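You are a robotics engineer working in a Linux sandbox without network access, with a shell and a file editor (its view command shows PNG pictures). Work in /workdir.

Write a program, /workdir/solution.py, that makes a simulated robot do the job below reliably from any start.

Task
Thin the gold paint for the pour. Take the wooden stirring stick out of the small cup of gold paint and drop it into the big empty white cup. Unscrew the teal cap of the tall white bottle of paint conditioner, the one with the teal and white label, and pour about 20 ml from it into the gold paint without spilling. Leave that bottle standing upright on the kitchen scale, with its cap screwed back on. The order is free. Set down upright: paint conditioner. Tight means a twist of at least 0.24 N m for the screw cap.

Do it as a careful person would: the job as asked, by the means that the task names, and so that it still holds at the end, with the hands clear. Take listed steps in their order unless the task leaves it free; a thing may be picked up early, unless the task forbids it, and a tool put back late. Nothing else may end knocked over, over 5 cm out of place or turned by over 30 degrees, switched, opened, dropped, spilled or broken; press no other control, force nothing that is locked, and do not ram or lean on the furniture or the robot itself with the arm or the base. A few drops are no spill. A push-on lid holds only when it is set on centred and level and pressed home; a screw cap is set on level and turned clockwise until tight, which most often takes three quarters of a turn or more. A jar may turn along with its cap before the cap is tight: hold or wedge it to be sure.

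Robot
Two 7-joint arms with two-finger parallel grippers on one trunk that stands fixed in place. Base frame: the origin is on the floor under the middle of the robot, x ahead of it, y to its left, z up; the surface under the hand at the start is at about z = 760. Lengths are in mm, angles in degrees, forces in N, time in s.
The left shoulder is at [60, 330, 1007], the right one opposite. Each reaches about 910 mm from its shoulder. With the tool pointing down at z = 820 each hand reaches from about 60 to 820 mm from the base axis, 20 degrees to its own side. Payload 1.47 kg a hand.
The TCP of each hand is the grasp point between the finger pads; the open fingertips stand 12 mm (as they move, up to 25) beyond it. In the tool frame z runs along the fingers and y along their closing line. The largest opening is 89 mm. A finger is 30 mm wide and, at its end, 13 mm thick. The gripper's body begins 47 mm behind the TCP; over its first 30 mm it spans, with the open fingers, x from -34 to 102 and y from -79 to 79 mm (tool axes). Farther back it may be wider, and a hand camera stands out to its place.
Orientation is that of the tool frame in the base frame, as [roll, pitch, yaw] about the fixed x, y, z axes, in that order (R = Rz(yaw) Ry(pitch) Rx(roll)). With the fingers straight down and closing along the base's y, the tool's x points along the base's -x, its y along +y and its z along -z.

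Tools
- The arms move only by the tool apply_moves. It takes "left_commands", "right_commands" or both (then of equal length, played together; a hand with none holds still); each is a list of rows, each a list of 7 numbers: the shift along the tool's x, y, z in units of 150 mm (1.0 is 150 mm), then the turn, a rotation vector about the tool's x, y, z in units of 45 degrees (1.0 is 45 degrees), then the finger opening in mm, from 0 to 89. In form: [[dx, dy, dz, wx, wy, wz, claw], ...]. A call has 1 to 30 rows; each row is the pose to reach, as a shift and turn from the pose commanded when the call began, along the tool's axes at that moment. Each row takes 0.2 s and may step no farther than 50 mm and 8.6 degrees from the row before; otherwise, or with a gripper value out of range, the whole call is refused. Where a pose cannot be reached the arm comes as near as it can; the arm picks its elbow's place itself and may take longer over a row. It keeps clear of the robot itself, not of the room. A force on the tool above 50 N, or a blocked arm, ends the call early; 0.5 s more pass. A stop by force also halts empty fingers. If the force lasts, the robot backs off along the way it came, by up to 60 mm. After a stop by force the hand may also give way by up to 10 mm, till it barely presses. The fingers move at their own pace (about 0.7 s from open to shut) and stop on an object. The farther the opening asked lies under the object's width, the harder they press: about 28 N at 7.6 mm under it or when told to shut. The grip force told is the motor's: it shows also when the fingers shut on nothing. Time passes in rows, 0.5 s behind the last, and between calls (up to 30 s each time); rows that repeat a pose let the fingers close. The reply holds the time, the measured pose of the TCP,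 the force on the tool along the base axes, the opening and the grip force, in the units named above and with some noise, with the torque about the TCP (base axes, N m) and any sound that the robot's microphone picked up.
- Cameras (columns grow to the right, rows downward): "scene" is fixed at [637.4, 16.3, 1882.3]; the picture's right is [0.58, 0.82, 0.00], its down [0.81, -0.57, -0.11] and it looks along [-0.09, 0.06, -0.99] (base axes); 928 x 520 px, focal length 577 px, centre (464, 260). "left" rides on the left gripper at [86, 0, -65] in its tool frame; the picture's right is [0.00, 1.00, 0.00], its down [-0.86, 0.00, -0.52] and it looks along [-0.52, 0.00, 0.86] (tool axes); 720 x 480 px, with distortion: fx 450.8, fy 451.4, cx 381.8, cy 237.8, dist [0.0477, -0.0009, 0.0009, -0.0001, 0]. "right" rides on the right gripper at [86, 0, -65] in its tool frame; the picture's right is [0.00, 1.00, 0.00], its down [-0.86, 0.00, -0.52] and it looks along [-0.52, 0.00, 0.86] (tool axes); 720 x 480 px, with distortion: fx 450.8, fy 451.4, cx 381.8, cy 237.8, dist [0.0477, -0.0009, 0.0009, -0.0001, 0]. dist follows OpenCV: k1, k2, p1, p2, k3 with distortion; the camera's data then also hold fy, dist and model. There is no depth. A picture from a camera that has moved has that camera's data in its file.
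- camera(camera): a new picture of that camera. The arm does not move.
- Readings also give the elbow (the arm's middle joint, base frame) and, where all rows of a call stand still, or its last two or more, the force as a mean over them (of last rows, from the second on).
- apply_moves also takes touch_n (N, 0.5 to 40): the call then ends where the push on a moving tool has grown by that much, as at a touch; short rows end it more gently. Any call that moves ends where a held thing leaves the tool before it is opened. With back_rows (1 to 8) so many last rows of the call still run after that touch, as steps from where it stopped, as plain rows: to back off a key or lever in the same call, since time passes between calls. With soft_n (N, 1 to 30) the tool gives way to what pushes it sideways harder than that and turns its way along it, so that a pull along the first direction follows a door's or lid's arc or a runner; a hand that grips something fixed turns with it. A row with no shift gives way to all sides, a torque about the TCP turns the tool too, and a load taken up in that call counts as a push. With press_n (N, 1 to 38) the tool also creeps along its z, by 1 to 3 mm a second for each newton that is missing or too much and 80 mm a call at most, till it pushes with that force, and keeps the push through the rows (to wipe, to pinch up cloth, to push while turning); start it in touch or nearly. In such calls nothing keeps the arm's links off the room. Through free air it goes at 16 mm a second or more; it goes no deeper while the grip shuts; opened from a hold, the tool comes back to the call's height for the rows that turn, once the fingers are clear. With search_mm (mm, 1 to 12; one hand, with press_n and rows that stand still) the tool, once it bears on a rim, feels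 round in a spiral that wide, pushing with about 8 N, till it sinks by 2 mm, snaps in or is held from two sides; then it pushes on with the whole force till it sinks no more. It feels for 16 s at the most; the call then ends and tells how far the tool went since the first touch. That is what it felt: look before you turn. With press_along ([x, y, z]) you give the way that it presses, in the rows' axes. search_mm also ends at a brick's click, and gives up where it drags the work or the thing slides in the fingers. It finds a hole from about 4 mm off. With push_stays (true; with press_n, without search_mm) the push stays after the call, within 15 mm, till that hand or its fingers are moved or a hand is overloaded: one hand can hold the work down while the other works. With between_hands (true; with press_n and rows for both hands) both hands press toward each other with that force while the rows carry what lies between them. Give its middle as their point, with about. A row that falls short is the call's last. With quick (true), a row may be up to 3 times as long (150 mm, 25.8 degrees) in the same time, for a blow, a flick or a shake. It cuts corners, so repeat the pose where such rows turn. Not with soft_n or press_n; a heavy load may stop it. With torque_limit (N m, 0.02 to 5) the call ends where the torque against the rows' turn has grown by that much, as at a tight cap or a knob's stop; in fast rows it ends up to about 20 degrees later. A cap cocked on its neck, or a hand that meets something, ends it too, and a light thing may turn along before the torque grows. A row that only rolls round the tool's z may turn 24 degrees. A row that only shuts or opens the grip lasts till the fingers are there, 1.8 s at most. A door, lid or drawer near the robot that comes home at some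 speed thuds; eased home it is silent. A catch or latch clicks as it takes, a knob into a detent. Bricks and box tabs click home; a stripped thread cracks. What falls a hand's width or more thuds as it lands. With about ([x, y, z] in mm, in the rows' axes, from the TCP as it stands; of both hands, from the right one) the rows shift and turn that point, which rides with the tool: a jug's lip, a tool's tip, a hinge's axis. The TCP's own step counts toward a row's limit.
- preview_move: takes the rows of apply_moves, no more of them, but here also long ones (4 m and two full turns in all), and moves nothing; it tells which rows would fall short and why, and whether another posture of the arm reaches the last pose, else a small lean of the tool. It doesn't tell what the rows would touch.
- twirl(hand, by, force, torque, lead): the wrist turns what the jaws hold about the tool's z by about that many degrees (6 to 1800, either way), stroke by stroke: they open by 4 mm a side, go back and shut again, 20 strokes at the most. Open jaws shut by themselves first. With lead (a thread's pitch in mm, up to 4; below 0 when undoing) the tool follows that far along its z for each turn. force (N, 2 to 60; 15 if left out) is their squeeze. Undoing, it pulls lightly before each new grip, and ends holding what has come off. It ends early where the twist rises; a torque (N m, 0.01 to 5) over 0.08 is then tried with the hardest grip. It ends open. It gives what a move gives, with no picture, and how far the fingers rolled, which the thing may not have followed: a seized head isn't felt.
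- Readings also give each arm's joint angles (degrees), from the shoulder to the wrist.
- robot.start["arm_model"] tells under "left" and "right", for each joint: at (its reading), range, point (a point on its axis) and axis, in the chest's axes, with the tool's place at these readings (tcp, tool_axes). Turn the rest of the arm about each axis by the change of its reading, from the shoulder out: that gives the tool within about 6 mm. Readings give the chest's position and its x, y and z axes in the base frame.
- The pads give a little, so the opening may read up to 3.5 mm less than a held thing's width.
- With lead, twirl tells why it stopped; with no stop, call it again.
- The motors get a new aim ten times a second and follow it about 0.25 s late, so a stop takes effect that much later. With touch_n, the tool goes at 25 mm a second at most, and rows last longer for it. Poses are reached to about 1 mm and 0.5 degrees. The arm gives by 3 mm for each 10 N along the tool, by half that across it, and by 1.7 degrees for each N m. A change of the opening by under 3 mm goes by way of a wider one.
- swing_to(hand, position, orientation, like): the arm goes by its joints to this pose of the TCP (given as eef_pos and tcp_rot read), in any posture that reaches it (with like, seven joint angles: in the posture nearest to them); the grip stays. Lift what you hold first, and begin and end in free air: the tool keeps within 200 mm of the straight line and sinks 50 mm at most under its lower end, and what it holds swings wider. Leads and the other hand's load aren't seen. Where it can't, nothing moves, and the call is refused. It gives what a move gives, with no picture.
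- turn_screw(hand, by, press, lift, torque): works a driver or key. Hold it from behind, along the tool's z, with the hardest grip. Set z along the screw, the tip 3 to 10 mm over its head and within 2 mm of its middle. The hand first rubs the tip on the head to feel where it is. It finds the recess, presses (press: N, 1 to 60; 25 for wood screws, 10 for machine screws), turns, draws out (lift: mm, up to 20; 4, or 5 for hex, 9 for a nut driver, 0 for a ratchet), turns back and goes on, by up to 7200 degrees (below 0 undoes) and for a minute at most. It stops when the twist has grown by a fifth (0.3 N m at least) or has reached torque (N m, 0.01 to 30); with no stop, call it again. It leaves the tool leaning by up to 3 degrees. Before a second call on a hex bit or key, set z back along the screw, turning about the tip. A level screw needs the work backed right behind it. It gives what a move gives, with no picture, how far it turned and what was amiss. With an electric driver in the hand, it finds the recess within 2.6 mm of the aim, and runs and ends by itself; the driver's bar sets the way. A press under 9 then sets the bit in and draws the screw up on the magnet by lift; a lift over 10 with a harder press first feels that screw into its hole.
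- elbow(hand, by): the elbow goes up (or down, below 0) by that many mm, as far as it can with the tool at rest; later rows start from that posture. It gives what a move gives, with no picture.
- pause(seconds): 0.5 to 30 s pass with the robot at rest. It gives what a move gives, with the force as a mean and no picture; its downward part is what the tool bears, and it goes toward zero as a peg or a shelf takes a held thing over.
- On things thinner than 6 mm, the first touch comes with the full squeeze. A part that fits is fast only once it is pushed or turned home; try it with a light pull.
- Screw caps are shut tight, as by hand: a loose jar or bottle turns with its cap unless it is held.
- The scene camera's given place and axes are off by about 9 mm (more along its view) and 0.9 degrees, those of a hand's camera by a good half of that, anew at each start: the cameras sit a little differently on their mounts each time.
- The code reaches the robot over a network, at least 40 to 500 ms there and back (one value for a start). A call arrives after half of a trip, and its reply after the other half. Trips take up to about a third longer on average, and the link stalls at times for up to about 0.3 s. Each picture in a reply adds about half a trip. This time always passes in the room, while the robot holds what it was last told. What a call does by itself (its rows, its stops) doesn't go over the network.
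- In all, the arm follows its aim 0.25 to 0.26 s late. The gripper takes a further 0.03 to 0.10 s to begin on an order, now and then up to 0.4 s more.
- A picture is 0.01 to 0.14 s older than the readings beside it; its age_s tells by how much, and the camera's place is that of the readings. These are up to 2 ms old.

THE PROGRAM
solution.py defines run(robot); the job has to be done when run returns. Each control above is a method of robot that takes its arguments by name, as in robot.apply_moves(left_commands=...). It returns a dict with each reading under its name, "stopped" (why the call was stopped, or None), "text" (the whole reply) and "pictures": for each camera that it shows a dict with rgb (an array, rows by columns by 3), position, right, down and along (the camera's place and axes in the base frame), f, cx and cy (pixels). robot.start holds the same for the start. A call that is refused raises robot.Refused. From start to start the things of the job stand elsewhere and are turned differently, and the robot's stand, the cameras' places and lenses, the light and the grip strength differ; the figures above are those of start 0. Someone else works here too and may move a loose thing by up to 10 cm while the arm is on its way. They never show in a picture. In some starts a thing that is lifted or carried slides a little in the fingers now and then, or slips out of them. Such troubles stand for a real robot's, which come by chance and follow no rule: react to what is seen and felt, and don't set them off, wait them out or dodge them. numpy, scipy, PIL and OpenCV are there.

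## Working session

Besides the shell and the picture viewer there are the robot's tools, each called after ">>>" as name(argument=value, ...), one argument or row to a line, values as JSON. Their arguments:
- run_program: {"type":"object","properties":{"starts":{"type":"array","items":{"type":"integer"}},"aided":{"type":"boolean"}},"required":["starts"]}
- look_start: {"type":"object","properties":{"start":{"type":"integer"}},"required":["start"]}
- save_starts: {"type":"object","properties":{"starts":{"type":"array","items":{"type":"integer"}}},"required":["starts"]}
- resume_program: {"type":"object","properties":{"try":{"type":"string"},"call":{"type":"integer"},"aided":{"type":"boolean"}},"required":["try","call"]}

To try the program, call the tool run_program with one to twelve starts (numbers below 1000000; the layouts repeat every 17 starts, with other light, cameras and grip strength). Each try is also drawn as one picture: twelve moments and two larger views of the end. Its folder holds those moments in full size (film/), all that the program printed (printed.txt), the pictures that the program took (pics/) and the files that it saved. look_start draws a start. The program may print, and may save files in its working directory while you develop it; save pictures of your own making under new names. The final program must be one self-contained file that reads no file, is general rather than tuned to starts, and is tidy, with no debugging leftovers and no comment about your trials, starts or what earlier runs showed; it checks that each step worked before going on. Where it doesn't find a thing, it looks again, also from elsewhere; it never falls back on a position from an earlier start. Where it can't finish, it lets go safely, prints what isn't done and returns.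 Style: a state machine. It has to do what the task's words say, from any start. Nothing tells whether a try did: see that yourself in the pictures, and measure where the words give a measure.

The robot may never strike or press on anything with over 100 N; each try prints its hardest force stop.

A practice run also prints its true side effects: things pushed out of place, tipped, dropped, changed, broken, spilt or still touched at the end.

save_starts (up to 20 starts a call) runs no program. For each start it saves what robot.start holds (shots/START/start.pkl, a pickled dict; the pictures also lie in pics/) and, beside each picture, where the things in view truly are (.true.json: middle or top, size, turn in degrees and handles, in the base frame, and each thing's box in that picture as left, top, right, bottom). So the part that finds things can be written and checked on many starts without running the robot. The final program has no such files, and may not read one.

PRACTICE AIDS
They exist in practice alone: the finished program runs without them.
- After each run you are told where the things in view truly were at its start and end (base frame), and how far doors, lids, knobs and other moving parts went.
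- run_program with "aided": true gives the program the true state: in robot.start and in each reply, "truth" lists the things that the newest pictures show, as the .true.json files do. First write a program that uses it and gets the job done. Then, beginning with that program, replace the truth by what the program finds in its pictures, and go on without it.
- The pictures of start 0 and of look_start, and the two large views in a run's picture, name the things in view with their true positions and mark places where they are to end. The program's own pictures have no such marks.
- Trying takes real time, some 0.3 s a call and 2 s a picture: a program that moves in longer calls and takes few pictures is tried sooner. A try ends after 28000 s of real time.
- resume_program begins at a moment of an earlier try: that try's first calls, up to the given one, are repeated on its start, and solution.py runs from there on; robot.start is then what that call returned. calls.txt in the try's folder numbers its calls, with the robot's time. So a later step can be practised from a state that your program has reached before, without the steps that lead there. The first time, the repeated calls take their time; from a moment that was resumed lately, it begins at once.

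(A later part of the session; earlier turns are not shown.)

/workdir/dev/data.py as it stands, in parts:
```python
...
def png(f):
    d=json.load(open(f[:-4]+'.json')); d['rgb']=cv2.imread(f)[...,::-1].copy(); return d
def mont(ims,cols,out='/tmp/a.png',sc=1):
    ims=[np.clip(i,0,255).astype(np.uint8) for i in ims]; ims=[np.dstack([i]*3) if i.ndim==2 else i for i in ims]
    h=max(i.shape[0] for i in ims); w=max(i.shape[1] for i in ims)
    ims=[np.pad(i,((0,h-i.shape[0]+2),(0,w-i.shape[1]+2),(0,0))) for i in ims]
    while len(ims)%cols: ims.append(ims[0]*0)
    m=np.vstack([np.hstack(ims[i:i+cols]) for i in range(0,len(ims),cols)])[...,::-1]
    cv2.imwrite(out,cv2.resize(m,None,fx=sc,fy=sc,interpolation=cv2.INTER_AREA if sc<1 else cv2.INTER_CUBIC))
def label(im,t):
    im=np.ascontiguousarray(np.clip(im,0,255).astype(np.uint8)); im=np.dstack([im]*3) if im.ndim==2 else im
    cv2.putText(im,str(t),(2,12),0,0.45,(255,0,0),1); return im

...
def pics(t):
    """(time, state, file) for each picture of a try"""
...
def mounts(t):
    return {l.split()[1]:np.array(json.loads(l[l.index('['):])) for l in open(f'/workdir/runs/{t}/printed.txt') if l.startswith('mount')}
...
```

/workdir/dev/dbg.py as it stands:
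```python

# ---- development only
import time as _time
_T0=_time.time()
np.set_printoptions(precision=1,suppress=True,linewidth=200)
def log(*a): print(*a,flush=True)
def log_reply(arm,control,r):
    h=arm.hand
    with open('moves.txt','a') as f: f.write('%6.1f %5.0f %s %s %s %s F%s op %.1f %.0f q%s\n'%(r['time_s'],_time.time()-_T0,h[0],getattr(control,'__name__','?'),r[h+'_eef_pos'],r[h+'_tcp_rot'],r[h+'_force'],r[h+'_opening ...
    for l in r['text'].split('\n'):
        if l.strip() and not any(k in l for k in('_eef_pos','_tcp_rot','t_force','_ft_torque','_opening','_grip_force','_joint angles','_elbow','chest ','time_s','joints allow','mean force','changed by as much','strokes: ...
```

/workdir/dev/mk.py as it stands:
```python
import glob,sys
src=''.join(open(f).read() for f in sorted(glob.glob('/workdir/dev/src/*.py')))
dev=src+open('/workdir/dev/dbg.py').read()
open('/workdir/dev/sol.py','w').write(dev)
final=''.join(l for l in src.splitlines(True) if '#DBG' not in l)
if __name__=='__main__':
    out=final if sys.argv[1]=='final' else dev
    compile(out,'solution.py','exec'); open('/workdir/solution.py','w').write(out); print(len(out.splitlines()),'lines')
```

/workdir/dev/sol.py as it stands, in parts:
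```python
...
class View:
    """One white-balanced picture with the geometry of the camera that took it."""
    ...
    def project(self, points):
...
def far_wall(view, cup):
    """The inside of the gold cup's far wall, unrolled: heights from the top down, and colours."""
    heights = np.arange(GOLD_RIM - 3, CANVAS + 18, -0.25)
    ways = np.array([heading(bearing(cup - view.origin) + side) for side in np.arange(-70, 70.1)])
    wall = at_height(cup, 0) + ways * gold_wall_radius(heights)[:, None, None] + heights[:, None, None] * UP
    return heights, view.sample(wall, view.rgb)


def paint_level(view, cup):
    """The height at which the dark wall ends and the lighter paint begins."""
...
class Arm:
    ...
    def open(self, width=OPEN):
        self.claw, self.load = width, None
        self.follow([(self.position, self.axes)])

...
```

```bash
cd /workdir/dev; cat src/c_arm.py
```

```text
# ---------------------------------------------------------------- the arms

CAMERA_PLACE, CAMERA_LEAN = np.array([86.0, 0.0, -65.0]), 31.1
OPEN = 89.0
CLEAR = TABLE + 320  # a tool at this height passes over everything
FROM_ABOVE, FROM_THE_SIDE = (0, 20, 15, 90, 0, 70, 0), (0, 0, -30, 140, 90, 100, 10)
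NARROWEST = {"stick": 0.8, "cap": 30.0, "bottle": 81.0}


class Trouble(Exception):
    """A step didn't work."""


class Slipped(Trouble):
    """A thing has left the fingers."""

    def __init__(self, thing):
        super().__init__(f"the {thing} slipped out of the fingers")
        self.thing = thing


def viewing(target, azimuth, dip, distance, above_middle=0.0):
    """The tool's pose from which its camera sees the target along a heading."""
    axes = pointing(azimuth, dip + above_middle - CAMERA_LEAN)
    return target - heading(azimuth, dip) * distance - axes @ CAMERA_PLACE, axes


class Linkage:
    """An arm's joints, to choose postures and to tell what is in reach."""

    def __init__(self, start, hand):
        model = start["arm_model"][hand]
        chest, chest_axes = np.array(start["chest position"]), np.array(start["chest axes"])
        self.zero = np.array(model["at"])
        self.low, self.high = np.array(model["range"]).T
        self.points = np.array(model["point"]) @ chest_axes + chest
        self.axes = np.array(model["axis"]) @ chest_axes
        self.tool = np.array(model["tcp"]) @ chest_axes + chest, (np.array(model["tool_axes"]) @ chest_axes).T

    def forward(self, joints):
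        spin, shift, points, axes = np.eye(3), np.zeros(3), [], []
        for point, axis, angle in zip(self.points, self.axes, joints - self.zero):
            points.append(spin @ point + shift)
            axes.append(spin @ axis)
            step = turn(axis, angle)
            shift, spin = shift + spin @ (point - step @ point), spin @ step
        return spin @ self.tool[0] + shift, spin @ self.tool[1], np.array(points), np.array(axes)

    def solve(self, position, axes, like):
        """Joint angles near the given ones that reach a pose with some room to spare, or None."""
        joints = np.array(like, float)
        low, high = np.maximum(self.low + 5, [-180, -180, -180, 25, -180, -180, -180]), self.high - 5
        for _ in range(120):
            at, at_axes, points, hinges = self.forward(joints)
            miss = np.append((position - at) / 300, Rotation.from_matrix(axes @ at_axes.T).as_rotvec())
            if np.linalg.norm(miss) < 2e-3:
                return joints
            slopes = np.vstack([np.cross(hinges, at - points).T / 300, hinges.T])
            step = slopes.T @ np.linalg.solve(slopes @ slopes.T + 1e-3 * np.eye(6), miss)
            joints = np.clip(joints + np.degrees(step) * min(1, 0.3 / np.abs(step).max()), low, high)
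        return None


class Arm:
    """One arm with its gripper and camera. Both arms share the newest readings."""

    def __init__(self, robot, hand, readings):
        self.robot, self.hand, self.readings = robot, hand, readings
        self.side = 1 if hand == "left" else -1
        self.linkage = Linkage(robot.start, hand)
        self.shoulder = self.linkage.points[0]
        self.mount = np.zeros(6)
        self.claw = OPEN
        self.load = None

    def reading(self, name):
        return np.array(self.readings[f"{self.hand}_{name}"], float)

    @property
    def position(self):
        return self.reading("eef_pos")

    @property
    def axes(self):
        return Rotation.from_euler("xyz", self.reading("tcp_rot"), degrees=True).as_matrix()

    def outwards(self, point):
        return bearing(point - self.shoulder)

    def call(self, control, **arguments):
        try:
            reply = control(**arguments)
        except self.robot.Refused as refusal:
            raise Trouble(f"the robot refused a move ({refusal})") from refusal
        self.readings.update(reply)
        log_reply(self, control, reply)  #DBG
        return reply

    def check_load(self, gone=False):
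        if self.load and (gone or self.reading("opening") < NARROWEST[self.load]):
            thing, self.load = self.load, None
            raise Slipped(thing)

    def rest(self, seconds=0.5):
        self.call(self.robot.pause, seconds=seconds)
        self.check_load()

    def look(self, settle=True):
        if settle:
            self.rest()
        return View(self.robot.camera(camera=self.hand)["pictures"][self.hand], self.mount)

    def follow(self, poses, touch=None):
        """Pass through the poses, one a row. Gives True if a touch ended it."""
        origin, axes = self.position, self.axes
        options = {"touch_n": touch} if touch else {}
        for first in range(0, len(poses), 30):
            part = poses[first:first + 30]
            rows = [[*(axes.T @ (point - origin) / 150).tolist(),
                     *(Rotation.from_matrix(axes.T @ spin).as_rotvec(degrees=True) / 45).tolist(), self.claw]
                    for point, spin in part]
            reply = self.call(self.robot.apply_moves, **{f"{self.hand}_commands": rows}, **options)
            self.check_load("left the tool" in str(reply["stopped"]))
            if reply["stopped"]:
                if touch:
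                    return True
                raise Trouble(f"the {self.hand} arm was stopped ({reply['stopped']})")
            origin, axes = part[-1]
        if np.linalg.norm(self.position - origin) > 15 or angle_between(self.axes[:, 2], axes[:, 2]) > 6:
            raise Trouble(f"the {self.hand} arm fell short of a pose")
        return False

    def line(self, start, end, step, step_turn):
        """Poses along a straight line. A long roll goes the way that the wrist has room for."""
        (origin, axes), (position, goal) = start, end
        lean = angle_between(axes[:, 2], goal[:, 2])
        hinge = np.cross(axes[:, 2], goal[:, 2]) if lean > 1e-3 else UP
        roll = bearing(((turn(hinge, lean) @ axes).T @ goal)[:, 0])
        wrist = -self.side * self.reading("joint angles")[6]
        if abs(wrist + roll) > 165 and abs(roll) > 20:
            roll = min(roll, roll - 360 * np.sign(roll), key=lambda way: abs(wrist + way))
        count = int(max(1, np.ceil(np.linalg.norm(position - origin) / step), np.ceil(np.hypot(lean, roll) / step_turn)))
        return [(origin + (position - origin) * share, turn(hinge, lean * share) @ axes @ turn(UP, roll * share))
                for share in np.arange(1, count + 1) / count]

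    def move(self, position, axes=None, step=35, step_turn=7, touch=None):
        goal = np.asarray(position, float), self.axes if axes is None else axes
        return self.follow(self.line((self.position, self.axes), goal, step, step_turn), touch)

    def carry(self, position, axes=None, step=20):
        """Move the bottle in short legs, and feel after each that it still hangs in the fingers."""
        poses = self.line((self.position, self.axes), (position, self.axes if axes is None else axes), step, 4)
        for leg in np.array_split(np.arange(len(poses)), np.ceil(len(poses) / 4)):
            self.follow([poses[row] for row in leg])
            if self.reading("force")[2] > -2.5:
                self.rest()
                self.check_load(self.reading("force")[2] > -2.5)

    def place(self, position, axes, step=20, tolerance=0.6):
        """Move, and take out what is left of the error."""
        self.move(position, axes, step)
        for _ in range(3):
            self.rest()
            if np.linalg.norm(self.position - position) < tolerance:
                break
            self.move(position, axes)

    def rise(self, height=CLEAR):
        if self.position[2] < height - 10:
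            self.move(at_height(self.position, height))

    def posture(self, position, axes, like=FROM_ABOVE):
        like = np.array(like, float)
        if like[2] > 0:
            like[0] = -self.side * self.outwards(position) - 10
        return self.linkage.solve(position, axes, like)

    def first_in_reach(self, poses):
        for position, axes in poses:
            if self.posture(position, axes) is not None:
                return position, axes
        raise Trouble(f"a place is out of the {self.hand} arm's reach")

    def swing(self, position, axes, like=FROM_ABOVE):
        """Go to a pose high over the table, in a posture that leaves the joints room."""
        self.rise()
        joints = self.posture(position, axes, like)
        angles = Rotation.from_matrix(axes).as_euler("xyz", degrees=True)
        try:
            reply = self.call(self.robot.swing_to, hand=self.hand, position=position.tolist(), orientation=angles.tolist(),
                              **({} if joints is None else {"like": joints.tolist()}))
        except Trouble:
            self.move(position, axes)
            return
        self.check_load()
        if reply["stopped"]:
            raise Trouble(f"the {self.hand} arm was stopped ({reply['stopped']})")

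    def travel(self, position, axes, step=35):
        """Go up, across and down to a pose."""
        self.rise()
        self.move(at_height(position, max(position[2], CLEAR)), axes, step)
        if position[2] < CLEAR:
            self.move(position, axes, step)

    def open(self, width=OPEN):
        self.claw, self.load = width, None
        self.follow([(self.position, self.axes)])

    def grip(self, thing, least, most):
        self.claw = 0.0
        self.follow([(self.position, self.axes)] * 2)
        if not least < self.reading("opening") < most:
            raise Trouble(f"the fingers didn't close on the {thing}")
        self.load = thing

    def feel_in(self):
        """Feel round, pressing lightly, until the held cap sinks onto what it bears on."""
        self.call(self.robot.apply_moves, **{f"{self.hand}_commands": [[0, 0, 0, 0, 0, 0, self.claw]] * 4},
                  press_n=8, search_mm=5)
        self.check_load()

    def twirl(self, degrees, torque):
        """Turn the cap between the fingers; gives why it stopped and how far it went."""
        self.load = None
        reply = self.call(self.robot.twirl, hand=self.hand, by=degrees, force=30, torque=torque,
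                          lead=float(np.copysign(THREAD_PITCH, degrees)))
        self.claw = 0.0 if self.reading("grip_force") > 3 else float(self.reading("opening"))
        return str(reply["stopped"] or "")

    def park(self):
        self.swing(np.array([330.0, 480.0 * self.side, CLEAR + 40]), pointing(-30 * self.side, 90))

    def calibrate(self):
        """Find how the camera sits, from views of the table that are turned against each other."""
        views = [View(self.robot.start["pictures"][self.hand])]
        for middle in ((520, 260), (600, 180)):
            target = np.array([middle[0], middle[1] * self.side, TABLE])
            for azimuth, dip in ((170, 121), (110, 121), (45, 96)):
                self.swing(*viewing(target, -self.side * azimuth, dip, 420 / np.sin(np.radians(dip))))
                views.append(self.look())
            mount = mount_error(views)
            if mount is not None:
                self.mount = mount
                log("mount", self.hand, mount.round(3).tolist())  #DBG
                return
        raise Trouble(f"the {self.hand} camera couldn't be calibrated")
```

```bash
cd /workdir/dev; sed -n 1,330p src/d_job.py
```

```text
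# ---------------------------------------------------------------- the job

WANTED = 20.0  # ml, and about as many grams
GRIP_HEIGHT = 128.0  # of the left hand over the bottle's foot
GRIP_DEPTH = 1.5  # of the left TCP beyond the bottle's axis
CLEARANCE = 26.0  # of the bottle over the canvas
CARRY = CANVAS + CLEARANCE + 135
PAN_AHEAD = 104.0  # from the display's middle to the pan's
TIGHT = 0.4  # N m


def level_grip(azimuth, tilt=0.0):
    """The left tool's axes on the bottle, camera down; a tilt tips the mouth to the right."""
    return turn(heading(azimuth), tilt) @ frame(heading(azimuth), -UP)


class Spout:
    """The left tool's poses that tip the bottle over a cup, clear of the canvas."""

    def __init__(self, cup, azimuth):
        self.cup, self.azimuth = cup, azimuth
        self.mouth = np.array([GRIP_HEIGHT - MOUTH_HEIGHT, 0.0, 0.0])  # in the tool's axes

    def pose(self, tilt):
        lip = level_grip(self.azimuth, 83) @ (self.mouth - [0, MOUTH_RADIUS, 0])
        cos, sin = np.cos(np.radians(max(tilt, 18))), np.sin(np.radians(max(tilt, 18)))
        height = CANVAS + max(CLEARANCE + GRIP_HEIGHT * cos + BOTTLE_RADIUS * sin, 101.0)
        return at_height(self.cup + 3 * heading(self.azimuth + 90) - lip, height), level_grip(self.azimuth, tilt)

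    def sweep(self, start, end, step):
        return [self.pose(tilt) for tilt in np.linspace(start, end, int(abs(end - start) / step) + 2)[1:]]

    def doorstep(self):
        """The pose by which the upright bottle goes round the cup."""
        position, axes = self.pose(0)
        return position - 150 * heading(self.azimuth), axes


class Job:
    """The state machine. Each state does one step, checks it and names the next state."""

    def __init__(self, robot):
        self.robot = robot
        readings = dict(robot.start)
        self.left, self.right = Arm(robot, "left", readings), Arm(robot, "right", readings)
        self.gold_cup = self.big_cup = self.scale = self.spout = None
        self.stick_foot = None  # in the right tool's axes
        self.level = None  # of the paint before any pouring
        self.full_weight = None
        self.poured = 0.0
        self.pours = 0
        self.first_drop = 79.0  # a tilt at which nothing runs yet
        self.capped = True
        self.bottle = self.fallen = None
        self.cap = self.cap_in_hand = self.tight_height = None
        self.todo = ["stick in the big cup", "20 ml poured", "bottle on the scale", "cap screwed on"]

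    def run(self):
        state, failures = "calibrate", Counter()
        for _ in range(70):
            if state == "finished" or failures[state] >= 5:
                break
            log("==", state, self.left.readings["time_s"])  #DBG
            try:
                state = getattr(self, state)()
            except Trouble as trouble:
                print(f"{state}: {trouble}")
                failures[state] += 1
                if isinstance(trouble, Slipped):
                    state = f"recover_{trouble.thing}"
        if state != "finished":
            print(f"Giving up at the step '{state}'.")
            self.let_go()
        print("Not done: " + ", ".join(self.todo) + "." if self.todo else f"Done, with {self.poured:.0f} ml poured.")

    def mark(self, item, done=True):
        self.todo = [other for other in self.todo if other != item] + ([] if done else [item])

    # ------------------------------------------------------------ looking for things

    def scene(self):
        return View(self.robot.camera(camera="scene")["pictures"]["scene"])

    def spot(self, finder, name):
        """Roughly where a thing is: by the scene camera, past the arms if need be, or by a hand's."""
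        place = finder(self.scene())
        if place is not None:
            return place
        free = [arm for arm in (self.right, self.left) if arm is self.right or arm.claw > 0 and arm.position[2] > CLEAR - 50]
        for arm in free:
            arm.park()
        place = finder(self.scene())
        for arm in free:
            for x, y in ((480, 380), (480, 80), (780, 20), (760, 330)):
                if place is None:
                    target = np.array([x, y * arm.side, TABLE])
                    arm.swing(*viewing(target, arm.outwards(target), 85, 480))
                    place = finder(arm.look())
            if place is None:
                arm.park()
        if place is None:
            raise Trouble(f"the {name} isn't to be seen")
        return place

    @property
    def pan(self):
        return on_scale(self.scale, PAN_AHEAD, 0.0)

    def look_at_scale(self):
        """Bring the right camera over the display and find the scale anew."""
        for _ in range(3):
            if self.scale is None:
                self.scale = self.spot(find_scale, "scale")
            display = at_height(self.scale, PAN)
            pose = viewing(display, self.scale[2] - 75, 117.5, 360, 3.6)
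            if apart(self.right.position, pose[0]) > 5:
                self.right.travel(*pose)
            view = self.right.look()
            found = fit_display(view, self.scale)
            self.scale = find_scale(view, display) if found is None else found
            if self.scale is not None and apart(self.scale, display) < 35:
                return view
        raise Trouble("the scale's display isn't to be seen")

    # ------------------------------------------------------------ the stick

    def calibrate(self):
        self.right.calibrate()
        self.right.park()
        self.left.calibrate()
        self.left.park()
        return "take_stick"

    def take_stick(self):
        arm = self.right
        arm.open()
        if arm.position[2] < GOLD_RIM + 90:
            arm.move(arm.position - 45 * arm.axes[:, 2], step=15)
        arm.rise()
        cup, views = self.spot(find_gold_cup, "gold paint"), []
        for side in (-22, 24):
            pose = arm.first_in_reach(viewing(cup + 6 * UP, arm.outwards(cup) + side, dip, 220, 4) for dip in (68, 60, 52))
            if not views:
                arm.swing(at_height(pose[0] - 60 * heading(arm.outwards(cup)), CLEAR), pose[1])
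            arm.move(*pose)
            views.append(arm.look())
            before, cup = cup, find_gold_cup(views[-1], cup)
            if cup is None or apart(cup, before) > (60, 4)[len(views) - 1]:
                raise Trouble("the gold paint isn't where it was seen")
        self.gold_cup, self.level = cup, np.mean([paint_level(view, cup) for view in views])
        stick = find_stick(views, cup)
        log("gold", cup, "level", self.level, "stick", getattr(find_stick, "d", None))  #DBG
        if stick is None:
            raise Trouble("the stick isn't to be seen in the gold paint")

        top, along = stick
        grasp, axes = arm.first_in_reach(self.stick_grasps(top, along))
        arm.claw = 40.0
        arm.place(grasp - 45 * axes[:, 2], axes)
        cup = find_gold_cup(arm.look(settle=False), cup)
        if cup is None or apart(cup, self.gold_cup) > 3:
            raise Trouble("the gold paint has been moved")
        arm.move(grasp - 12 * axes[:, 2], axes, step=12)
        if arm.move(grasp, axes, step=4, touch=3):
            raise Trouble("the fingers met something at the stick")
        arm.grip("stick", 1, 14)
        self.stick_foot = arm.axes.T @ (top - STICK_LENGTH * along - arm.position), arm.axes.T @ along
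        arm.move(grasp + 40 * along, axes, step=8)
        arm.move(grasp + 60 * along + 70 * UP, axes, step=12)
        return "drop_stick"

    def stick_grasps(self, top, along):
        """Poses that pinch the stick's top, by its edges where the arm can, else by its faces."""
        across = unit(np.cross(UP, along))
        outwards = self.right.outwards(top)
        for closing in sorted((across, np.cross(along, across)), key=lambda way: abs(way @ heading(outwards, 42))):
            for dip in (42, 36, 28):
                wish = heading(outwards, dip)
                axes = frame(wish - closing * (wish @ closing), UP)
                axes = frame(axes[:, 2], np.cross(closing * np.sign(closing @ axes[:, 1]), axes[:, 2]))
                yield top - 20 * along - 20 * axes[:, 2], axes

    def drop_stick(self):
        arm = self.right
        arm.rise(CLEAR - 40)
        rim = self.spot(find_big_cup, "big cup")
        foot, along = self.stick_foot
        axes = pointing(arm.outwards(rim), np.clip(90 - np.degrees(np.arctan2(along[0], -along[2])), 20, 110))
        for _ in range(4):
            arm.move(rim + 85 * UP - axes @ foot, axes, step=30)
            before, rim = rim, find_big_cup(arm.look(), rim)
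            if rim is None:
                raise Trouble("the big cup isn't where it was seen")
            if apart(rim, before) < 8:
                break
        else:
            raise Trouble("the big cup doesn't stay in place")
        log("big cup", rim)  #DBG
        self.big_cup, hover = rim, arm.position
        low = rim - 75 * UP - axes @ foot
        arm.move(rim + 15 * UP - axes @ foot, axes, step=20)
        if arm.move(at_height(low, max(low[2], BIG_RIM + 36)), axes, step=5, touch=3):
            raise Trouble("the stick met something over the big cup")
        arm.open(35)
        arm.move(hover, axes)
        view = arm.look()
        rim = find_big_cup(view, rim)
        if rim is None or not holds_stick(view, rim):
            return "recover_stick"
        self.mark("stick in the big cup")
        return "take_bottle"

    def recover_stick(self):
        return "take_stick"

    # ------------------------------------------------------------ the bottle

    def take_bottle(self):
        arm = self.left
        if arm.position[2] < CLEAR - 50:
            self.withdraw_left()
        if self.scale is None:
            self.look_at_scale()
        self.right.travel(at_height(self.pan + [-60, -230, 0], CLEAR), pointing(-40, 90))
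        foot = at_height(self.spot(find_cap, "bottle"), TABLE)
        azimuth = np.clip(arm.outwards(foot) - 65, -95, -50)
        ahead, axes = heading(azimuth), level_grip(azimuth)
        arm.swing(foot + (GRIP_HEIGHT + 250) * UP - 140 * ahead, axes, FROM_THE_SIDE)
        cap = find_cap(self.scene(), foot)
        if cap is not None and apart(cap, foot) > 15:
            raise Trouble("the bottle has been moved")
        arm.move(foot + GRIP_HEIGHT * UP - 140 * ahead, axes)
        self.close_in(foot, axes, by_cap=True)
        return "set_on_scale"

    def close_in(self, foot, axes, by_cap):
        """Look at the bottle from in front of it, go in and grip it."""
        arm, ahead = self.left, axes[:, 2]
        for _ in range(6):
            view = arm.look()
            foot = find_cap_from_below(view, foot) if by_cap else foot
            foot = None if foot is None else find_bottle_sides(view, foot)
            if foot is None:
                raise Trouble("the bottle isn't where it was seen")
            offset = axes.T @ (foot + GRIP_HEIGHT * UP - arm.position)
            log("bottle", foot, offset)  #DBG
            if abs(offset[1]) < 4 and 60 < offset[2] < 80:
                break
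            arm.move(foot + GRIP_HEIGHT * UP - (70 if abs(offset[1]) < 35 else 130) * ahead, axes, step=25)
        else:
            raise Trouble("the bottle doesn't stay in place")
        grasp = foot + GRIP_HEIGHT * UP + GRIP_DEPTH * ahead
        arm.move(grasp - 47 * ahead, axes, step=12)
        arm.place(grasp - 32 * ahead, axes, step=8, tolerance=0.8)
        if arm.move(grasp, axes, step=3, touch=3) and apart(arm.position, grasp) > 4:
            raise Trouble("a finger met the bottle")
        arm.grip("bottle", 81, 87.5)

    def withdraw_left(self):
        arm = self.left
        arm.open()
        arm.move(arm.position - 24 * arm.axes[:, 2], step=6)
        arm.move(arm.position - 60 * arm.axes[:, 2], step=20)
        arm.rise(CLEAR + 50)

    def set_on_scale(self):
        arm = self.left
        height = max(arm.position[2], PAN + GRIP_HEIGHT + 30)
        if height > arm.position[2] + 5:
            arm.carry(at_height(arm.position, height), step=12)
        for _ in range(4):
            self.right.rise()
            arm.carry(at_height(self.pan, height), level_grip(arm.outwards(self.pan) - 22))
            self.look_at_scale()
            if apart(arm.position, self.pan) < 6:
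                break
        else:
            raise Trouble("the scale doesn't stay in place")
        if not arm.move(at_height(arm.position, PAN + GRIP_HEIGHT - 10), step=3, touch=5):
            raise Trouble("the bottle didn't meet the scale")
        log("set down", arm.position, arm.reading("opening"))  #DBG
        arm.open()
        self.bottle = arm.position - GRIP_DEPTH * arm.axes[:, 2]
        return "unscrew" if self.capped else "weigh"

    def hold_bottle(self):
        """Take hold of the bottle that stands on the scale between the open fingers."""
        arm = self.left
        if arm.load is None:
            deeper = np.clip((self.bottle - arm.position) @ arm.axes[:, 2] + GRIP_DEPTH, 0, 10)
            grasp = at_height(arm.position + deeper * arm.axes[:, 2], PAN + GRIP_HEIGHT)
            log("hold", grasp - arm.position)  #DBG
            if np.linalg.norm(grasp - arm.position) > 2:
                arm.move(grasp, step=2, touch=3)
            arm.grip("bottle", 81, 87.5)
            self.mark("bottle on the scale")

    def recover_bottle(self):
        """The bottle has slid down between the fingers and stands under them: take it afresh."""
        arm = self.left
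        if self.fallen is None:
            if angle_between(arm.axes[:, 0], -UP) > 25:
                raise Trouble("the bottle has fallen while tipped")
            on_canvas = arm.reading("opening") > 70 and arm.position[2] > CANVAS + GRIP_HEIGHT + 15
            self.fallen = at_height(arm.position, CANVAS if on_canvas else PAN), level_grip(bearing(arm.axes[:, 2]))
        foot, axes = self.fallen
        self.right.rise()
        arm.open()
        arm.rest(1.0)
        arm.move(at_height(foot - 70 * axes[:, 2], arm.position[2]), axes, step=8)
        if arm.move(at_height(arm.position, foot[2] + GRIP_HEIGHT), axes, step=8, touch=4):
            raise Trouble("the hand met something beside the bottle")
        self.close_in(foot, axes, by_cap=False)
        self.fallen = None
        arm.carry(at_height(arm.position, CARRY), step=13)
        return "set_on_scale"

    # ------------------------------------------------------------ the cap

    def over_cap(self, top):
        """Look down on the cap, wherever it is on the level of this top, until the hand is over it."""
        arm = self.right
        arm.open(52)
        for _ in range(4):
            axes = pointing(arm.outwards(top), 90)
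            if apart(arm.position, top) > 30:
                arm.travel(top + 60 * UP, axes)
            else:
```

```bash
cd /workdir/dev; sed -n 330,600p src/d_job.py; cat data.py
```

```text
            else:
                arm.move(top + 60 * UP, axes, step=20)
            view = arm.look()
            before, top = top, find_cap(view, top, 130, top[2])
            log("cap", top, None if top is None else cap_height(view, top))  #DBG
            if top is None:
                break
            if apart(top, before) < 12:
                return top, axes, view
        raise Trouble("the cap isn't where it was")

    def reach_cap(self, top, axes, depth):
        arm = self.right
        arm.place(top + 28 * UP, axes, step=12, tolerance=0.8)
        if arm.move(top + depth * UP, axes, step=4, touch=4):
            raise Trouble("a finger met something at the cap")

    def unscrew(self):
        arm = self.right
        top, axes, view = self.over_cap(at_height(self.left.position, PAN + CAP_TOP))
        self.bottle = top
        self.hold_bottle()
        view = arm.look(settle=False)
        top = find_cap(view, top, 20, top[2])
        if top is None:
            raise Trouble("the cap isn't on the bottle")
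        self.bottle = top
        self.tight_height = self.tight_height or cap_height(view, top)
        self.reach_cap(top, axes, 3)
        self.mark("cap screwed on", False)
        if "come off" not in arm.twirl(-1080, 1.0):
            raise Trouble("the cap hasn't come off")
        arm.load, self.capped = "cap", False
        return "put_cap_down"

    def free_spot(self):
        """A place on the table to the right of the scale, away from the big cup."""
        rim = find_big_cup(self.scene(), self.big_cup)
        self.big_cup = self.big_cup if rim is None else rim
        spots = [at_height(on_scale(self.scale, PAN_AHEAD + x, y), TABLE)
                 for x in range(-130, 111, 20) for y in range(-160, -421, -20) if x < 40 or y > -320]
        return max(spots, key=lambda spot: min(apart(spot, self.big_cup), 200) - 0.2 * apart(spot, self.pan))

    def put_cap_down(self):
        arm = self.right
        if apart(arm.position, self.pan) < 60:
            arm.move(arm.position + 30 * UP, step=8)
        spot = self.free_spot()
        axes = pointing(arm.outwards(spot), 90)
        arm.travel(spot + 50 * UP, axes)
        if not arm.move(spot + 14 * UP, axes, step=2.5, touch=3):
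            raise Trouble("the cap didn't meet the table")
        log("cap down", arm.position)  #DBG
        arm.open(52)
        self.cap = spot + CAP_HEIGHT * UP
        arm.move(self.cap + 60 * UP, step=20)
        return "weigh"

    def take_cap(self):
        arm = self.right
        self.cap, axes, _ = self.over_cap(self.cap)
        self.reach_cap(self.cap, axes, 7.5)
        arm.grip("cap", 30, 40)
        self.cap_in_hand = arm.axes.T @ (self.cap - arm.position) * [1, 0, 1]
        return "screw_on"

    def weigh(self):
        self.left.open()
        readings = []
        for _ in range(4):
            grams = read_display(self.look_at_scale(), self.scale)
            log("grams", grams)  #DBG
            if grams is not None and grams > 200:
                readings.append(grams)
                if len(readings) > 1 and abs(readings[-1] - readings[-2]) <= 1:
                    break
        else:
            raise Trouble("the scale shows no steady weight")
        self.mark("bottle on the scale")
        weight = np.mean(readings[-2:])
        if self.full_weight is None:
            self.full_weight = weight
        self.poured = self.full_weight - weight
        log("poured", self.poured)  #DBG
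        if self.poured < WANTED - 3 and self.pours < 3:
            return "carry_to_paint"
        self.mark("20 ml poured", abs(self.poured - WANTED) <= 5)
        return "take_cap"

    def screw_on(self):
        arm = self.right
        self.hold_bottle()
        mouth = at_height(self.left.position, PAN + MOUTH_HEIGHT)
        axes = pointing(arm.outwards(mouth), 90)
        arm.travel(mouth + 70 * UP, axes)
        view = arm.look()
        mouth = find_mouth(view, mouth, UP, 15 * np.eye(3)[:2])
        held = find_held_cap(view, arm.position, arm.axes)
        log("mouth", mouth, find_mouth.s, "held", getattr(find_held_cap, "d", None), self.cap_in_hand, self.left.position)  #DBG
        if mouth is None:
            raise Trouble("the bottle's mouth isn't to be seen")
        top = self.cap_in_hand
        if held is not None and np.linalg.norm(held[0] - top) > 4:
            top = held[0] * [1, 0, 1]
        seat = at_height(mouth, PAN + CAP_TOP + THREAD_PITCH) - axes @ top
        arm.place(seat + 18 * UP, axes, step=12)
        touched = arm.move(seat - 7 * UP, axes, step=2, touch=3)
        log("touched", touched, arm.position - seat)  #DBG
        if touched and arm.position[2] > seat[2] + 4:
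            arm.feel_in()
            log("felt in", arm.position - seat)  #DBG
        if not touched or arm.position[2] > seat[2] + 4:
            raise Trouble("the cap didn't go onto the neck")
        self.capped = True
        return "tighten"

    def tighten(self):
        arm = self.right
        tight = "torque" in arm.twirl(720, TIGHT)
        top, axes, view = self.over_cap(at_height(arm.position, PAN + CAP_TOP))
        log("tight", tight, cap_height(view, top), self.tight_height)  #DBG
        if not tight:
            self.reach_cap(top, axes, 3)
            raise Trouble("the cap isn't tight yet")
        self.mark("cap screwed on")
        return "clear_hands"

    def recover_cap(self):
        raise Trouble("the cap is lost")

    # ------------------------------------------------------------ the pour

    def watch_paint(self):
        """Bring the right camera to the gold cup and find the cup anew."""
        arm = self.right
        for _ in range(3):
            if self.gold_cup is None:
                self.gold_cup = self.spot(find_gold_cup, "gold paint")
            cup = self.gold_cup
            pose = arm.first_in_reach(viewing(cup, arm.outwards(cup) + side, 54, 215, -1) for side in (32, 22, 10))
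            if apart(arm.position, pose[0]) > 5:
                arm.travel(pose[0] + 70 * UP, pose[1])
                self.gold_cup = find_gold_cup(arm.look(), cup)
                if self.gold_cup is None or apart(self.gold_cup, cup) > 12:
                    continue
                arm.move(*pose)
            self.gold_cup = find_gold_cup(arm.look(), cup)
            if self.gold_cup is not None and apart(self.gold_cup, cup) < 12:
                return self.gold_cup
        raise Trouble("the gold paint doesn't stay in place")

    def plan_spout(self, cup):
        """The way to hold the bottle that leaves the elbow and the wrist the most room."""
        def strain(spout):
            joints = self.left.linkage.solve(*spout.pose(84), (15, 65, 10, 60, 160, 40, -60))
            return np.inf if joints is None else max((joints[4] - 150) / 25, (60 - joints[3]) / 35)

        spout = min((Spout(cup, self.left.outwards(cup) + side) for side in range(-12, 9, 2)), key=strain)
        if strain(spout) == np.inf:
            raise Trouble("the gold paint is out of the left arm's reach")
        return spout

    def carry_to_paint(self):
        arm = self.left
        self.hold_bottle()
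        self.spout = self.plan_spout(self.watch_paint())
        log("spout", self.spout.cup, self.spout.azimuth)  #DBG
        self.mark("bottle on the scale", False)
        arm.carry(at_height(arm.position, CARRY), step=14)
        arm.carry(*self.spout.doorstep())
        cup = find_gold_cup(self.right.look(settle=False), self.gold_cup, 10)
        if cup is None:
            raise Trouble("the gold paint has been moved")
        arm.carry(*self.spout.pose(0))
        return "pour"

    def pour(self):
        arm, spout = self.left, self.spout
        try:
            arm.follow(spout.sweep(0, 60, 6) + spout.sweep(60, 70, 4))
            self.aim(self.right.look(), (22, 22, 18))
            log("aim", spout.cup, spout.mouth, find_mouth.s)  #DBG
            arm.follow(spout.sweep(70, self.first_drop, 3))
            self.pours += 1
            self.dose()
        except Slipped:
            raise
        except Trouble as trouble:
            print(f"pour: {trouble}")
        return "stand_up"

    def aim(self, view, spans):
        """Find the cup and the bottle's mouth, and let the spout follow where they have moved."""
        arm, spout = self.left, self.spout
        expected = arm.position + arm.axes @ spout.mouth
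        ways = frame(expected - view.origin, UP).T[:len(spans)] * np.array(spans)[:, None]
        cup, mouth = find_gold_cup(view, spout.cup, 20), find_mouth(view, expected, -arm.axes[:, 0], ways, 0.6)
        if cup is None or mouth is None:
            raise Trouble("the cup and the bottle's mouth aren't both in sight")
        if apart(cup, spout.cup) > 1:
            spout.cup = cup
        if len(spans) == 3 or apart(mouth, expected) > 3:
            spout.mouth = arm.axes.T @ (mouth - arm.position)

    def dose(self):
        """Tip a little at a time and watch the paint rise; returns when it is time to tip back."""
        arm, spout = self.left, self.spout
        tilt, begun, history = self.first_drop, None, []
        while tilt < 92:
            view = self.right.look(settle=False)
            self.aim(view, (14, 14))
            now = arm.readings["time_s"]
            volume, width = gold_volume(self.level, paint_level(view, spout.cup)), stream_width(view, spout.cup)
            history.append((now, volume))
            log("dose t %.1f tilt %.2f is %.2f V %.1f q %.2f w %.2f" % (now, tilt, angle_between(-arm.axes[:, 0], UP), volume, paint_level.d[1].max(), width), spout.mouth, round(find_mouth.s, 2))  #DBG
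            if begun is None and width > 0.4:
                begun, self.first_drop = now, tilt - 0.5
                tilt += 0.3
            if begun is None:
                tilt += 0.7
            else:
                then, earlier = history[max(0, len(history) - 3)]
                rate = np.clip((volume - earlier) / max(now - then, 0.5), 0, 4)
                if volume + 1.6 * rate > WANTED - 1.5 or now - begun > 30:
                    return
                tilt += 0.25 if width < 1.5 else 0.1 if width < 3 else -0.1
            arm.follow([spout.pose(tilt)])

    def stand_up(self):
        arm, spout = self.left, self.spout
        tilt = angle_between(-arm.axes[:, 0], UP)
        if tilt > 72:
            arm.follow(spout.sweep(tilt, 72, 5) + [spout.pose(72)] * 4)
            log("after V %.1f" % gold_volume(self.level, paint_level(self.right.look(settle=False), spout.cup)))  #DBG
        arm.follow(spout.sweep(min(tilt, 72), 0, 6))
        arm.carry(*spout.doorstep())
        return "set_on_scale"

    # ------------------------------------------------------------ the end

    def clear_hands(self):
        self.right.travel(at_height(self.pan + [-60, -200, 0], CLEAR), self.right.axes)
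        self.withdraw_left()
        return "finished"

    def let_go(self):
        pass


def run(robot):
    with warnings.catch_warnings():
        warnings.simplefilter("ignore")
        Job(robot).run()
import pickle,json,glob,numpy as np,cv2,sys,os,time
np.set_printoptions(precision=1,suppress=True,linewidth=200)
STARTS=sorted(int(os.path.basename(p)) for p in glob.glob('/workdir/shots/*'))
def shot(k):
    s=pickle.load(open(f'/workdir/shots/{k}/start.pkl','rb')); T={}
    for c in('scene','left','right'):
        d=json.load(open(f'/workdir/shots/{k}/pics/000_{c}.true.json'))
        for x in (d['things'] if isinstance(d,dict) else d): T[x['name']]=np.array(x.get('centre',x.get('top')))
    T['screw cap']=T['paint conditioner bottle']+[0,0,104]
    return s,T
def pk(f): return pickle.load(open(f,'rb'))
MOUNTS=pk('/workdir/dev/mounts.pkl')
def png(f):
    d=json.load(open(f[:-4]+'.json')); d['rgb']=cv2.imread(f)[...,::-1].copy(); return d
def mont(ims,cols,out='/tmp/a.png',sc=1):
    ims=[np.clip(i,0,255).astype(np.uint8) for i in ims]; ims=[np.dstack([i]*3) if i.ndim==2 else i for i in ims]
    h=max(i.shape[0] for i in ims); w=max(i.shape[1] for i in ims)
    ims=[np.pad(i,((0,h-i.shape[0]+2),(0,w-i.shape[1]+2),(0,0))) for i in ims]
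    while len(ims)%cols: ims.append(ims[0]*0)
    m=np.vstack([np.hstack(ims[i:i+cols]) for i in range(0,len(ims),cols)])[...,::-1]
    cv2.imwrite(out,cv2.resize(m,None,fx=sc,fy=sc,interpolation=cv2.INTER_AREA if sc<1 else cv2.INTER_CUBIC))
def label(im,t):
    im=np.ascontiguousarray(np.clip(im,0,255).astype(np.uint8)); im=np.dstack([im]*3) if im.ndim==2 else im
    cv2.putText(im,str(t),(2,12),0,0.45,(255,0,0),1); return im

def truth(p,n):
    x=p['truth'][n]; return np.array(x.get('centre',x.get('top')))

import re
def pics(t):
    """(time, state, file) for each picture of a try"""
    d=f'/workdir/runs/{t}'
    times=[float(l.split()[1]) for l in open(d+'/calls.txt') if l.split()[3]=='camera']
    fs=[f for f in sorted(glob.glob(d+'/pics/*.png'),key=lambda f:int(os.path.basename(f).split('_')[0])) if not os.path.basename(f).startswith('000')]
    st=[(float(l.split()[2]),l.split()[1]) for l in open(d+'/printed.txt') if l.startswith('== ')]
    out=[]
    for tm,f in zip(times,fs):
        s=[n for a,n in st if a<tm-0.45] or ['?']
        out.append((tm,s[-1],f))
    return out
def mounts(t):
    return {l.split()[1]:np.array(json.loads(l[l.index('['):])) for l in open(f'/workdir/runs/{t}/printed.txt') if l.startswith('mount')}
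def pose_at(t,tm,hand):
    from scipy.spatial.transform import Rotation
    best=None
    for l in open(f'/workdir/runs/{t}/moves.txt'):
        w=l.split()
        if float(w[0])<=tm and w[2]==hand[0]: best=l
    a=re.findall(r'\[[^\]]*\]',best)
    return np.array(json.loads(a[0])),Rotation.from_euler('xyz',json.loads(a[1]),degrees=True).as_matrix()
```

```bash
cd /workdir/runs; for k in 17 21 22 23 24 25 26 27 28 29 32 33; do echo "--- $k"; grep -E "^dose|^after|^poured|^gold" 012_start$k/printed.txt | grep -v "poured 0" | awk '/^dose/{printf "%s|%s|%s|V%s|w%s  ", $3,$5,$7,$9,$13; next} {print ""; print substr($0,1,60)}'; done
```

```text
--- 17

gold [874.7  81.  858. ] level 831.75 stick (array([ 834.9, 
298.6|79.00|79.10|V0.4|w0.00  300.6|79.70|79.60|V0.4|w0.00  302.7|80.40|80.40|V0.0|w0.00  304.6|81.10|80.90|V0.0|w0.00  306.6|81.80|81.90|V0.0|w0.00  308.5|82.50|82.50|V0.0|w0.00  310.6|83.20|83.30|V-1.9|w1.12  312.6|83.75|83.40|V1.2|w0.00  314.6|84.00|84.30|V4.7|w2.75  316.7|84.10|84.30|V12.8|w2.27  318.7|84.20|83.90|V15.4|w2.23  
after V 18.0

poured 20.0
--- 21

gold [823.5  31.9 858. ] level 831.625 stick (array([ 783.8,
217.0|79.00|79.00|V0.6|w0.00  218.0|79.70|79.60|V0.6|w0.00  219.1|80.40|80.40|V0.6|w0.00  220.1|81.10|81.20|V-1.7|w0.00  221.1|81.80|81.60|V1.0|w0.00  222.2|82.50|82.60|V1.0|w0.00  223.2|83.20|83.30|V0.6|w0.09  224.3|83.90|83.90|V2.1|w2.86  225.3|84.30|84.10|V4.1|w2.94  226.4|84.40|84.70|V8.1|w5.08  227.4|84.30|84.20|V13.0|w4.02  
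after V 16.4

poured 17.0
--- 22

gold [774.2  32.4 858. ] level 832.0 stick (array([ 734. ,  
262.7|79.00|79.10|V-1.1|w0.00  264.1|79.70|79.50|V-1.1|w0.00  265.6|80.40|80.70|V-1.1|w0.00  266.9|81.10|81.30|V-1.1|w0.00  268.2|81.80|81.60|V-1.1|w0.00  269.6|82.50|82.10|V-1.1|w0.00  270.9|83.20|83.60|V-1.9|w2.02  272.2|83.60|83.60|V0.8|w1.36  273.6|83.85|83.60|V1.9|w0.15  274.9|84.10|84.20|V4.7|w2.34  276.3|84.20|84.20|V8.3|w0.79  277.6|84.45|84.30|V11.2|w2.23  278.9|84.55|84.90|V13.7|w3.70  280.3|84.45|84.40|V19.8|w1.18  
after V 22.0

poured 23.0
--- 23

gold [824.2  33.3 858. ] level 831.75 stick (array([ 784.1, 
217.5|79.00|78.90|V0.8|w0.00  218.4|79.70|79.60|V0.8|w0.00  219.6|80.40|80.70|V0.8|w0.00  220.6|81.10|80.80|V0.4|w0.00  221.6|81.80|81.90|V0.8|w0.00  222.6|82.50|82.60|V0.4|w0.00  224.3|83.20|83.20|V-1.9|w0.16  225.2|83.90|83.90|V-2.3|w1.20  226.2|84.45|84.40|V0.8|w2.74  227.3|84.55|84.80|V4.7|w1.96  228.3|84.65|84.60|V7.9|w1.88  229.3|84.75|84.60|V10.3|w2.64  230.2|84.85|84.80|V12.8|w2.03  231.2|84.95|84.90|V14.1|w2.25  232.3|85.05|85.10|V19.3|w3.80  
after V 21.9

poured 23.0
--- 24

gold [874.3  32.7 858. ] level 831.625 stick (array([ 834.4,
202.1|79.00|78.90|V-1.0|w0.00  203.0|79.70|79.80|V-1.0|w0.00  203.9|80.40|80.40|V-1.0|w0.00  204.8|81.10|81.00|V-1.0|w0.00  205.9|81.80|82.00|V-1.0|w0.00  206.8|82.50|82.20|V-1.0|w0.00  207.7|83.20|83.30|V-1.0|w0.00  208.6|83.90|84.00|V-0.2|w0.00  209.6|84.60|84.70|V1.3|w4.28  211.3|84.80|84.70|V8.5|w2.38  212.2|84.90|84.80|V11.0|w2.65  213.1|85.00|85.40|V13.9|w3.82  
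after V 17.7

poured 20.0
--- 25

gold [824.1  81.2 858. ] level 831.875 stick (array([ 784.4,
219.5|79.00|79.20|V0.2|w0.00  220.4|79.70|79.80|V0.2|w0.00  221.3|80.40|80.40|V0.2|w0.00  222.2|81.10|80.90|V0.6|w0.00  223.2|81.80|82.00|V0.6|w0.00  224.1|82.50|82.20|V0.2|w0.00  225.1|83.20|83.40|V-2.1|w0.16  226.1|83.90|84.10|V-1.7|w2.20  227.0|84.30|84.00|V1.3|w2.38  227.9|84.40|84.60|V2.9|w3.54  228.8|84.30|84.10|V6.5|w1.31  229.7|84.55|84.60|V8.9|w2.43  230.7|84.65|84.60|V11.0|w3.20  231.6|84.55|84.90|V13.1|w2.16  232.7|84.65|84.40|V15.6|w0.67  
after V 17.8

poured 20.0
--- 26

gold [824.8  82.7 858. ] level 831.75 stick (array([ 784.8, 
229.1|79.00|79.30|V-1.1|w0.00  230.6|79.70|79.50|V-1.1|w0.00  231.8|80.40|80.40|V-1.1|w0.00  232.8|81.10|81.00|V-1.1|w0.00  234.0|81.80|81.90|V-1.1|w0.00  235.7|82.50|82.60|V-1.9|w0.00  236.7|83.20|82.90|V-3.0|w0.03  237.7|83.90|84.10|V-2.7|w2.02  238.7|84.30|84.20|V1.5|w2.15  239.8|84.40|84.60|V4.7|w3.35  240.8|84.30|84.30|V8.3|w0.10  241.8|84.55|84.30|V10.3|w2.33  242.8|84.65|84.80|V13.3|w2.66  243.9|84.75|84.80|V15.4|w3.58  
after V 19.3

poured 21.0
--- 27

gold [823.   31.6 858. ] level 832.25 stick (array([ 783.9, 
268.7|79.00|79.30|V0.4|w0.00  270.2|79.70|79.30|V0.0|w0.00  272.0|80.40|80.70|V-2.7|w0.00  273.5|81.10|80.90|V0.4|w0.00  275.2|81.80|81.90|V0.4|w0.00  276.7|82.50|82.50|V0.4|w0.00  278.2|83.20|83.30|V-3.0|w0.00  279.8|83.90|83.70|V-1.2|w1.47  281.3|84.45|84.60|V1.6|w3.66  282.9|84.35|84.50|V5.9|w0.97  284.4|84.60|84.40|V9.6|w1.39  285.9|84.85|85.00|V12.5|w3.17  287.5|84.75|84.90|V18.5|w2.57  
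after V 20.7

poured 24.0
--- 28

gold [875.  -18.1 858. ] level 832.0 stick (array([ 834.6,  
259.8|79.00|78.70|V-2.7|w0.00  262.4|79.70|79.90|V1.2|w0.00  264.1|80.40|80.60|V1.2|w0.00  265.8|81.10|80.80|V1.2|w0.00  267.5|81.80|81.80|V1.2|w0.00  269.4|82.50|82.60|V1.2|w0.00  271.4|83.20|83.40|V1.5|w0.00  273.2|83.90|83.60|V2.7|w2.46  275.0|84.30|84.30|V7.5|w1.39  276.9|84.55|84.50|V15.4|w4.07  
after V 21.1

poured 22.0
--- 29

gold [875.7  32.4 858. ] level 831.5 stick (array([ 835.4,  
248.0|79.00|78.80|V0.4|w0.00  249.5|79.70|79.70|V0.4|w0.00  250.9|80.40|80.70|V0.4|w0.00  252.4|81.10|80.70|V0.4|w0.00  254.0|81.80|82.10|V0.4|w0.00  255.4|82.50|82.70|V0.4|w0.00  256.8|83.20|82.70|V0.0|w0.00  258.4|83.90|84.10|V-1.5|w1.43  259.8|84.45|84.70|V3.1|w3.93  261.2|84.35|84.20|V8.3|w0.37  262.6|84.60|84.40|V11.6|w0.56  264.1|84.85|84.80|V14.1|w3.08  265.5|84.75|85.00|V21.0|w3.08  
after V 23.2

poured 25.0
--- 32

gold [873.8  81.6 858. ] level 831.75 stick (array([ 833.8, 
207.5|79.00|79.00|V-1.1|w0.00  208.5|79.70|79.60|V-1.1|w0.00  209.5|80.40|80.20|V-1.1|w0.00  210.6|81.10|81.30|V-1.1|w0.00  212.4|81.80|81.70|V-1.1|w0.00  213.4|82.50|82.80|V-1.1|w0.00  214.5|83.20|82.80|V-1.9|w0.89  215.5|83.75|84.00|V-1.5|w2.83  216.5|83.85|83.90|V0.8|w3.19  217.5|83.75|83.90|V2.3|w0.88  218.6|84.00|83.70|V4.7|w1.62  219.6|84.10|84.20|V5.5|w2.39  220.6|84.20|84.40|V7.5|w3.12  221.7|84.10|83.90|V10.3|w0.00  222.7|84.35|84.20|V11.6|w0.29  223.8|84.60|84.70|V12.8|w1.42  224.8|84.85|84.90|V14.5|w1.93  226.6|84.95|85.10|V21.5|w3.44  
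after V 23.3

poured 26.0
--- 33

gold [824.3  31.  858. ] level 831.375 stick (array([ 784.2,
232.8|79.00|79.00|V-0.6|w0.00  233.8|79.70|79.90|V-0.6|w0.00  234.8|80.40|80.40|V-0.6|w0.00  235.8|81.10|81.00|V-0.6|w0.00  236.8|81.80|82.00|V-1.0|w0.00  237.8|82.50|82.50|V1.3|w0.00  238.8|83.20|83.00|V-1.7|w0.17  239.8|83.90|84.10|V-1.7|w2.63  240.8|84.30|84.10|V2.5|w1.84  241.8|84.40|84.70|V4.9|w2.73  242.8|84.50|84.20|V9.3|w0.00  243.7|84.75|84.80|V11.7|w3.22  244.8|84.65|84.80|V13.8|w1.99  245.8|84.75|84.90|V18.1|w2.50  
after V 21.2

poured 22.0
```

View /workdir/runs/012_start32/film.png

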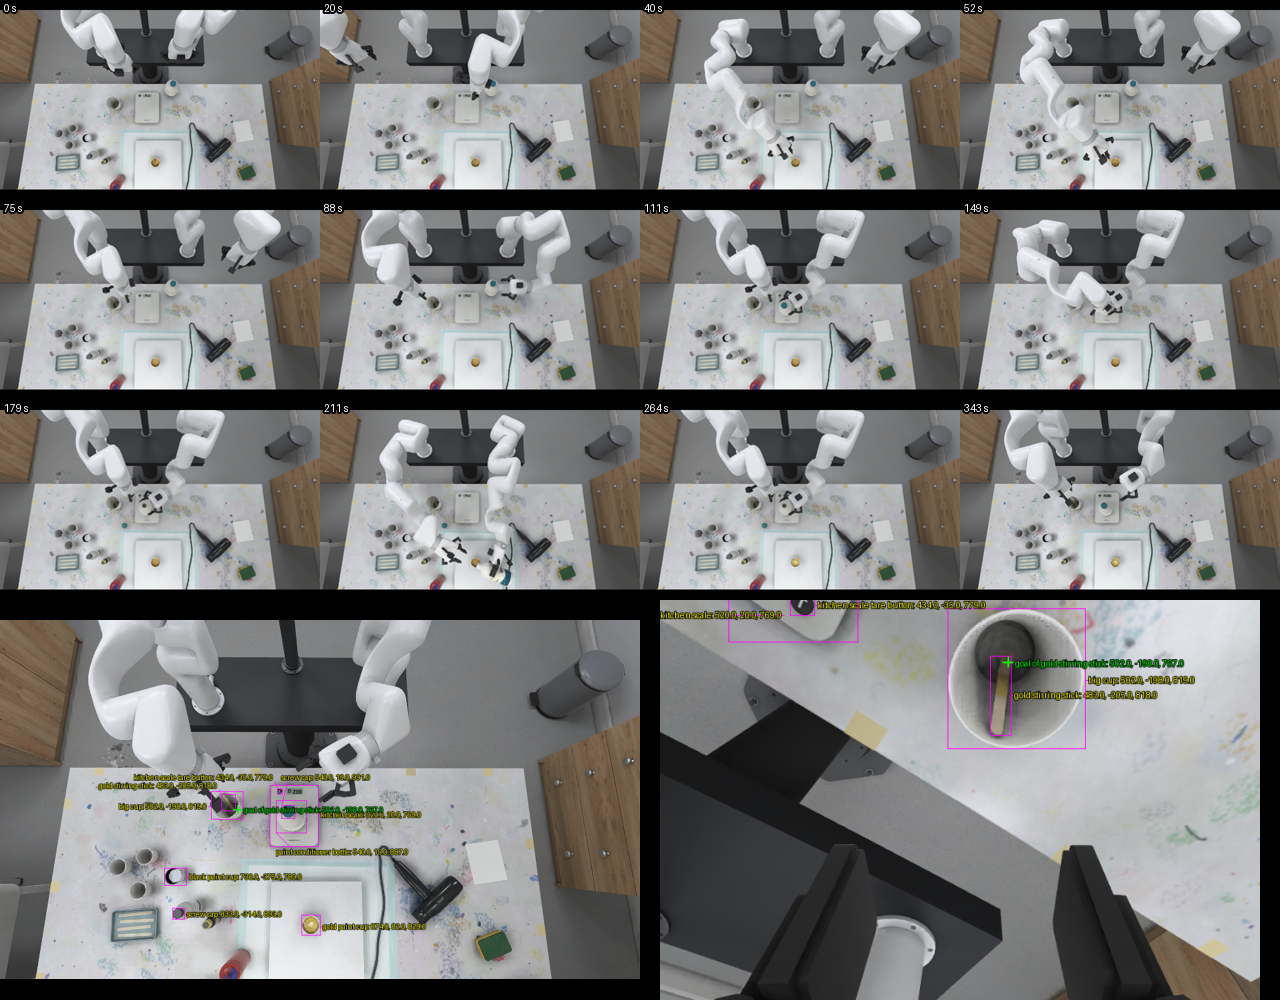

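```bash
cd /workdir/dev; cat > t20.py <<'E'
import mk
from sol import *
from data import *
t=sys.argv[1]
M=mounts(t)['right']
P=[p for p in pics(t) if p[1] in('pour','stand_up')]
cup=None
for l in open(f'/workdir/runs/{t}/printed.txt'):
    if l.startswith('spout'): cup=np.array([float(x) for x in l[l.index('[')+1:l.index(']')].split()])
ims=[];walls=[]
for tm,s,f in P[-12:]:
    v=View(png(f),M); c=v.project(cup).astype(int)
    lv=paint_level(v,cup)
    ims.append(label(v.rgb[c[1]-110:c[1]+70,c[0]-85:c[0]+85],'%.1f %.1f'%(tm,lv)))
    h,w=far_wall(v,cup); w=w.copy(); w[int(round((h[0]-lv)*4)),:10]=[255,0,0]
    walls.append(cv2.resize(w,(170,180)))
mont(ims[:6]+walls[:6]+ims[6:]+walls[6:],6,sc=1.5)
E
python3 t20.py 012_start32
```

```text
(no output)
```

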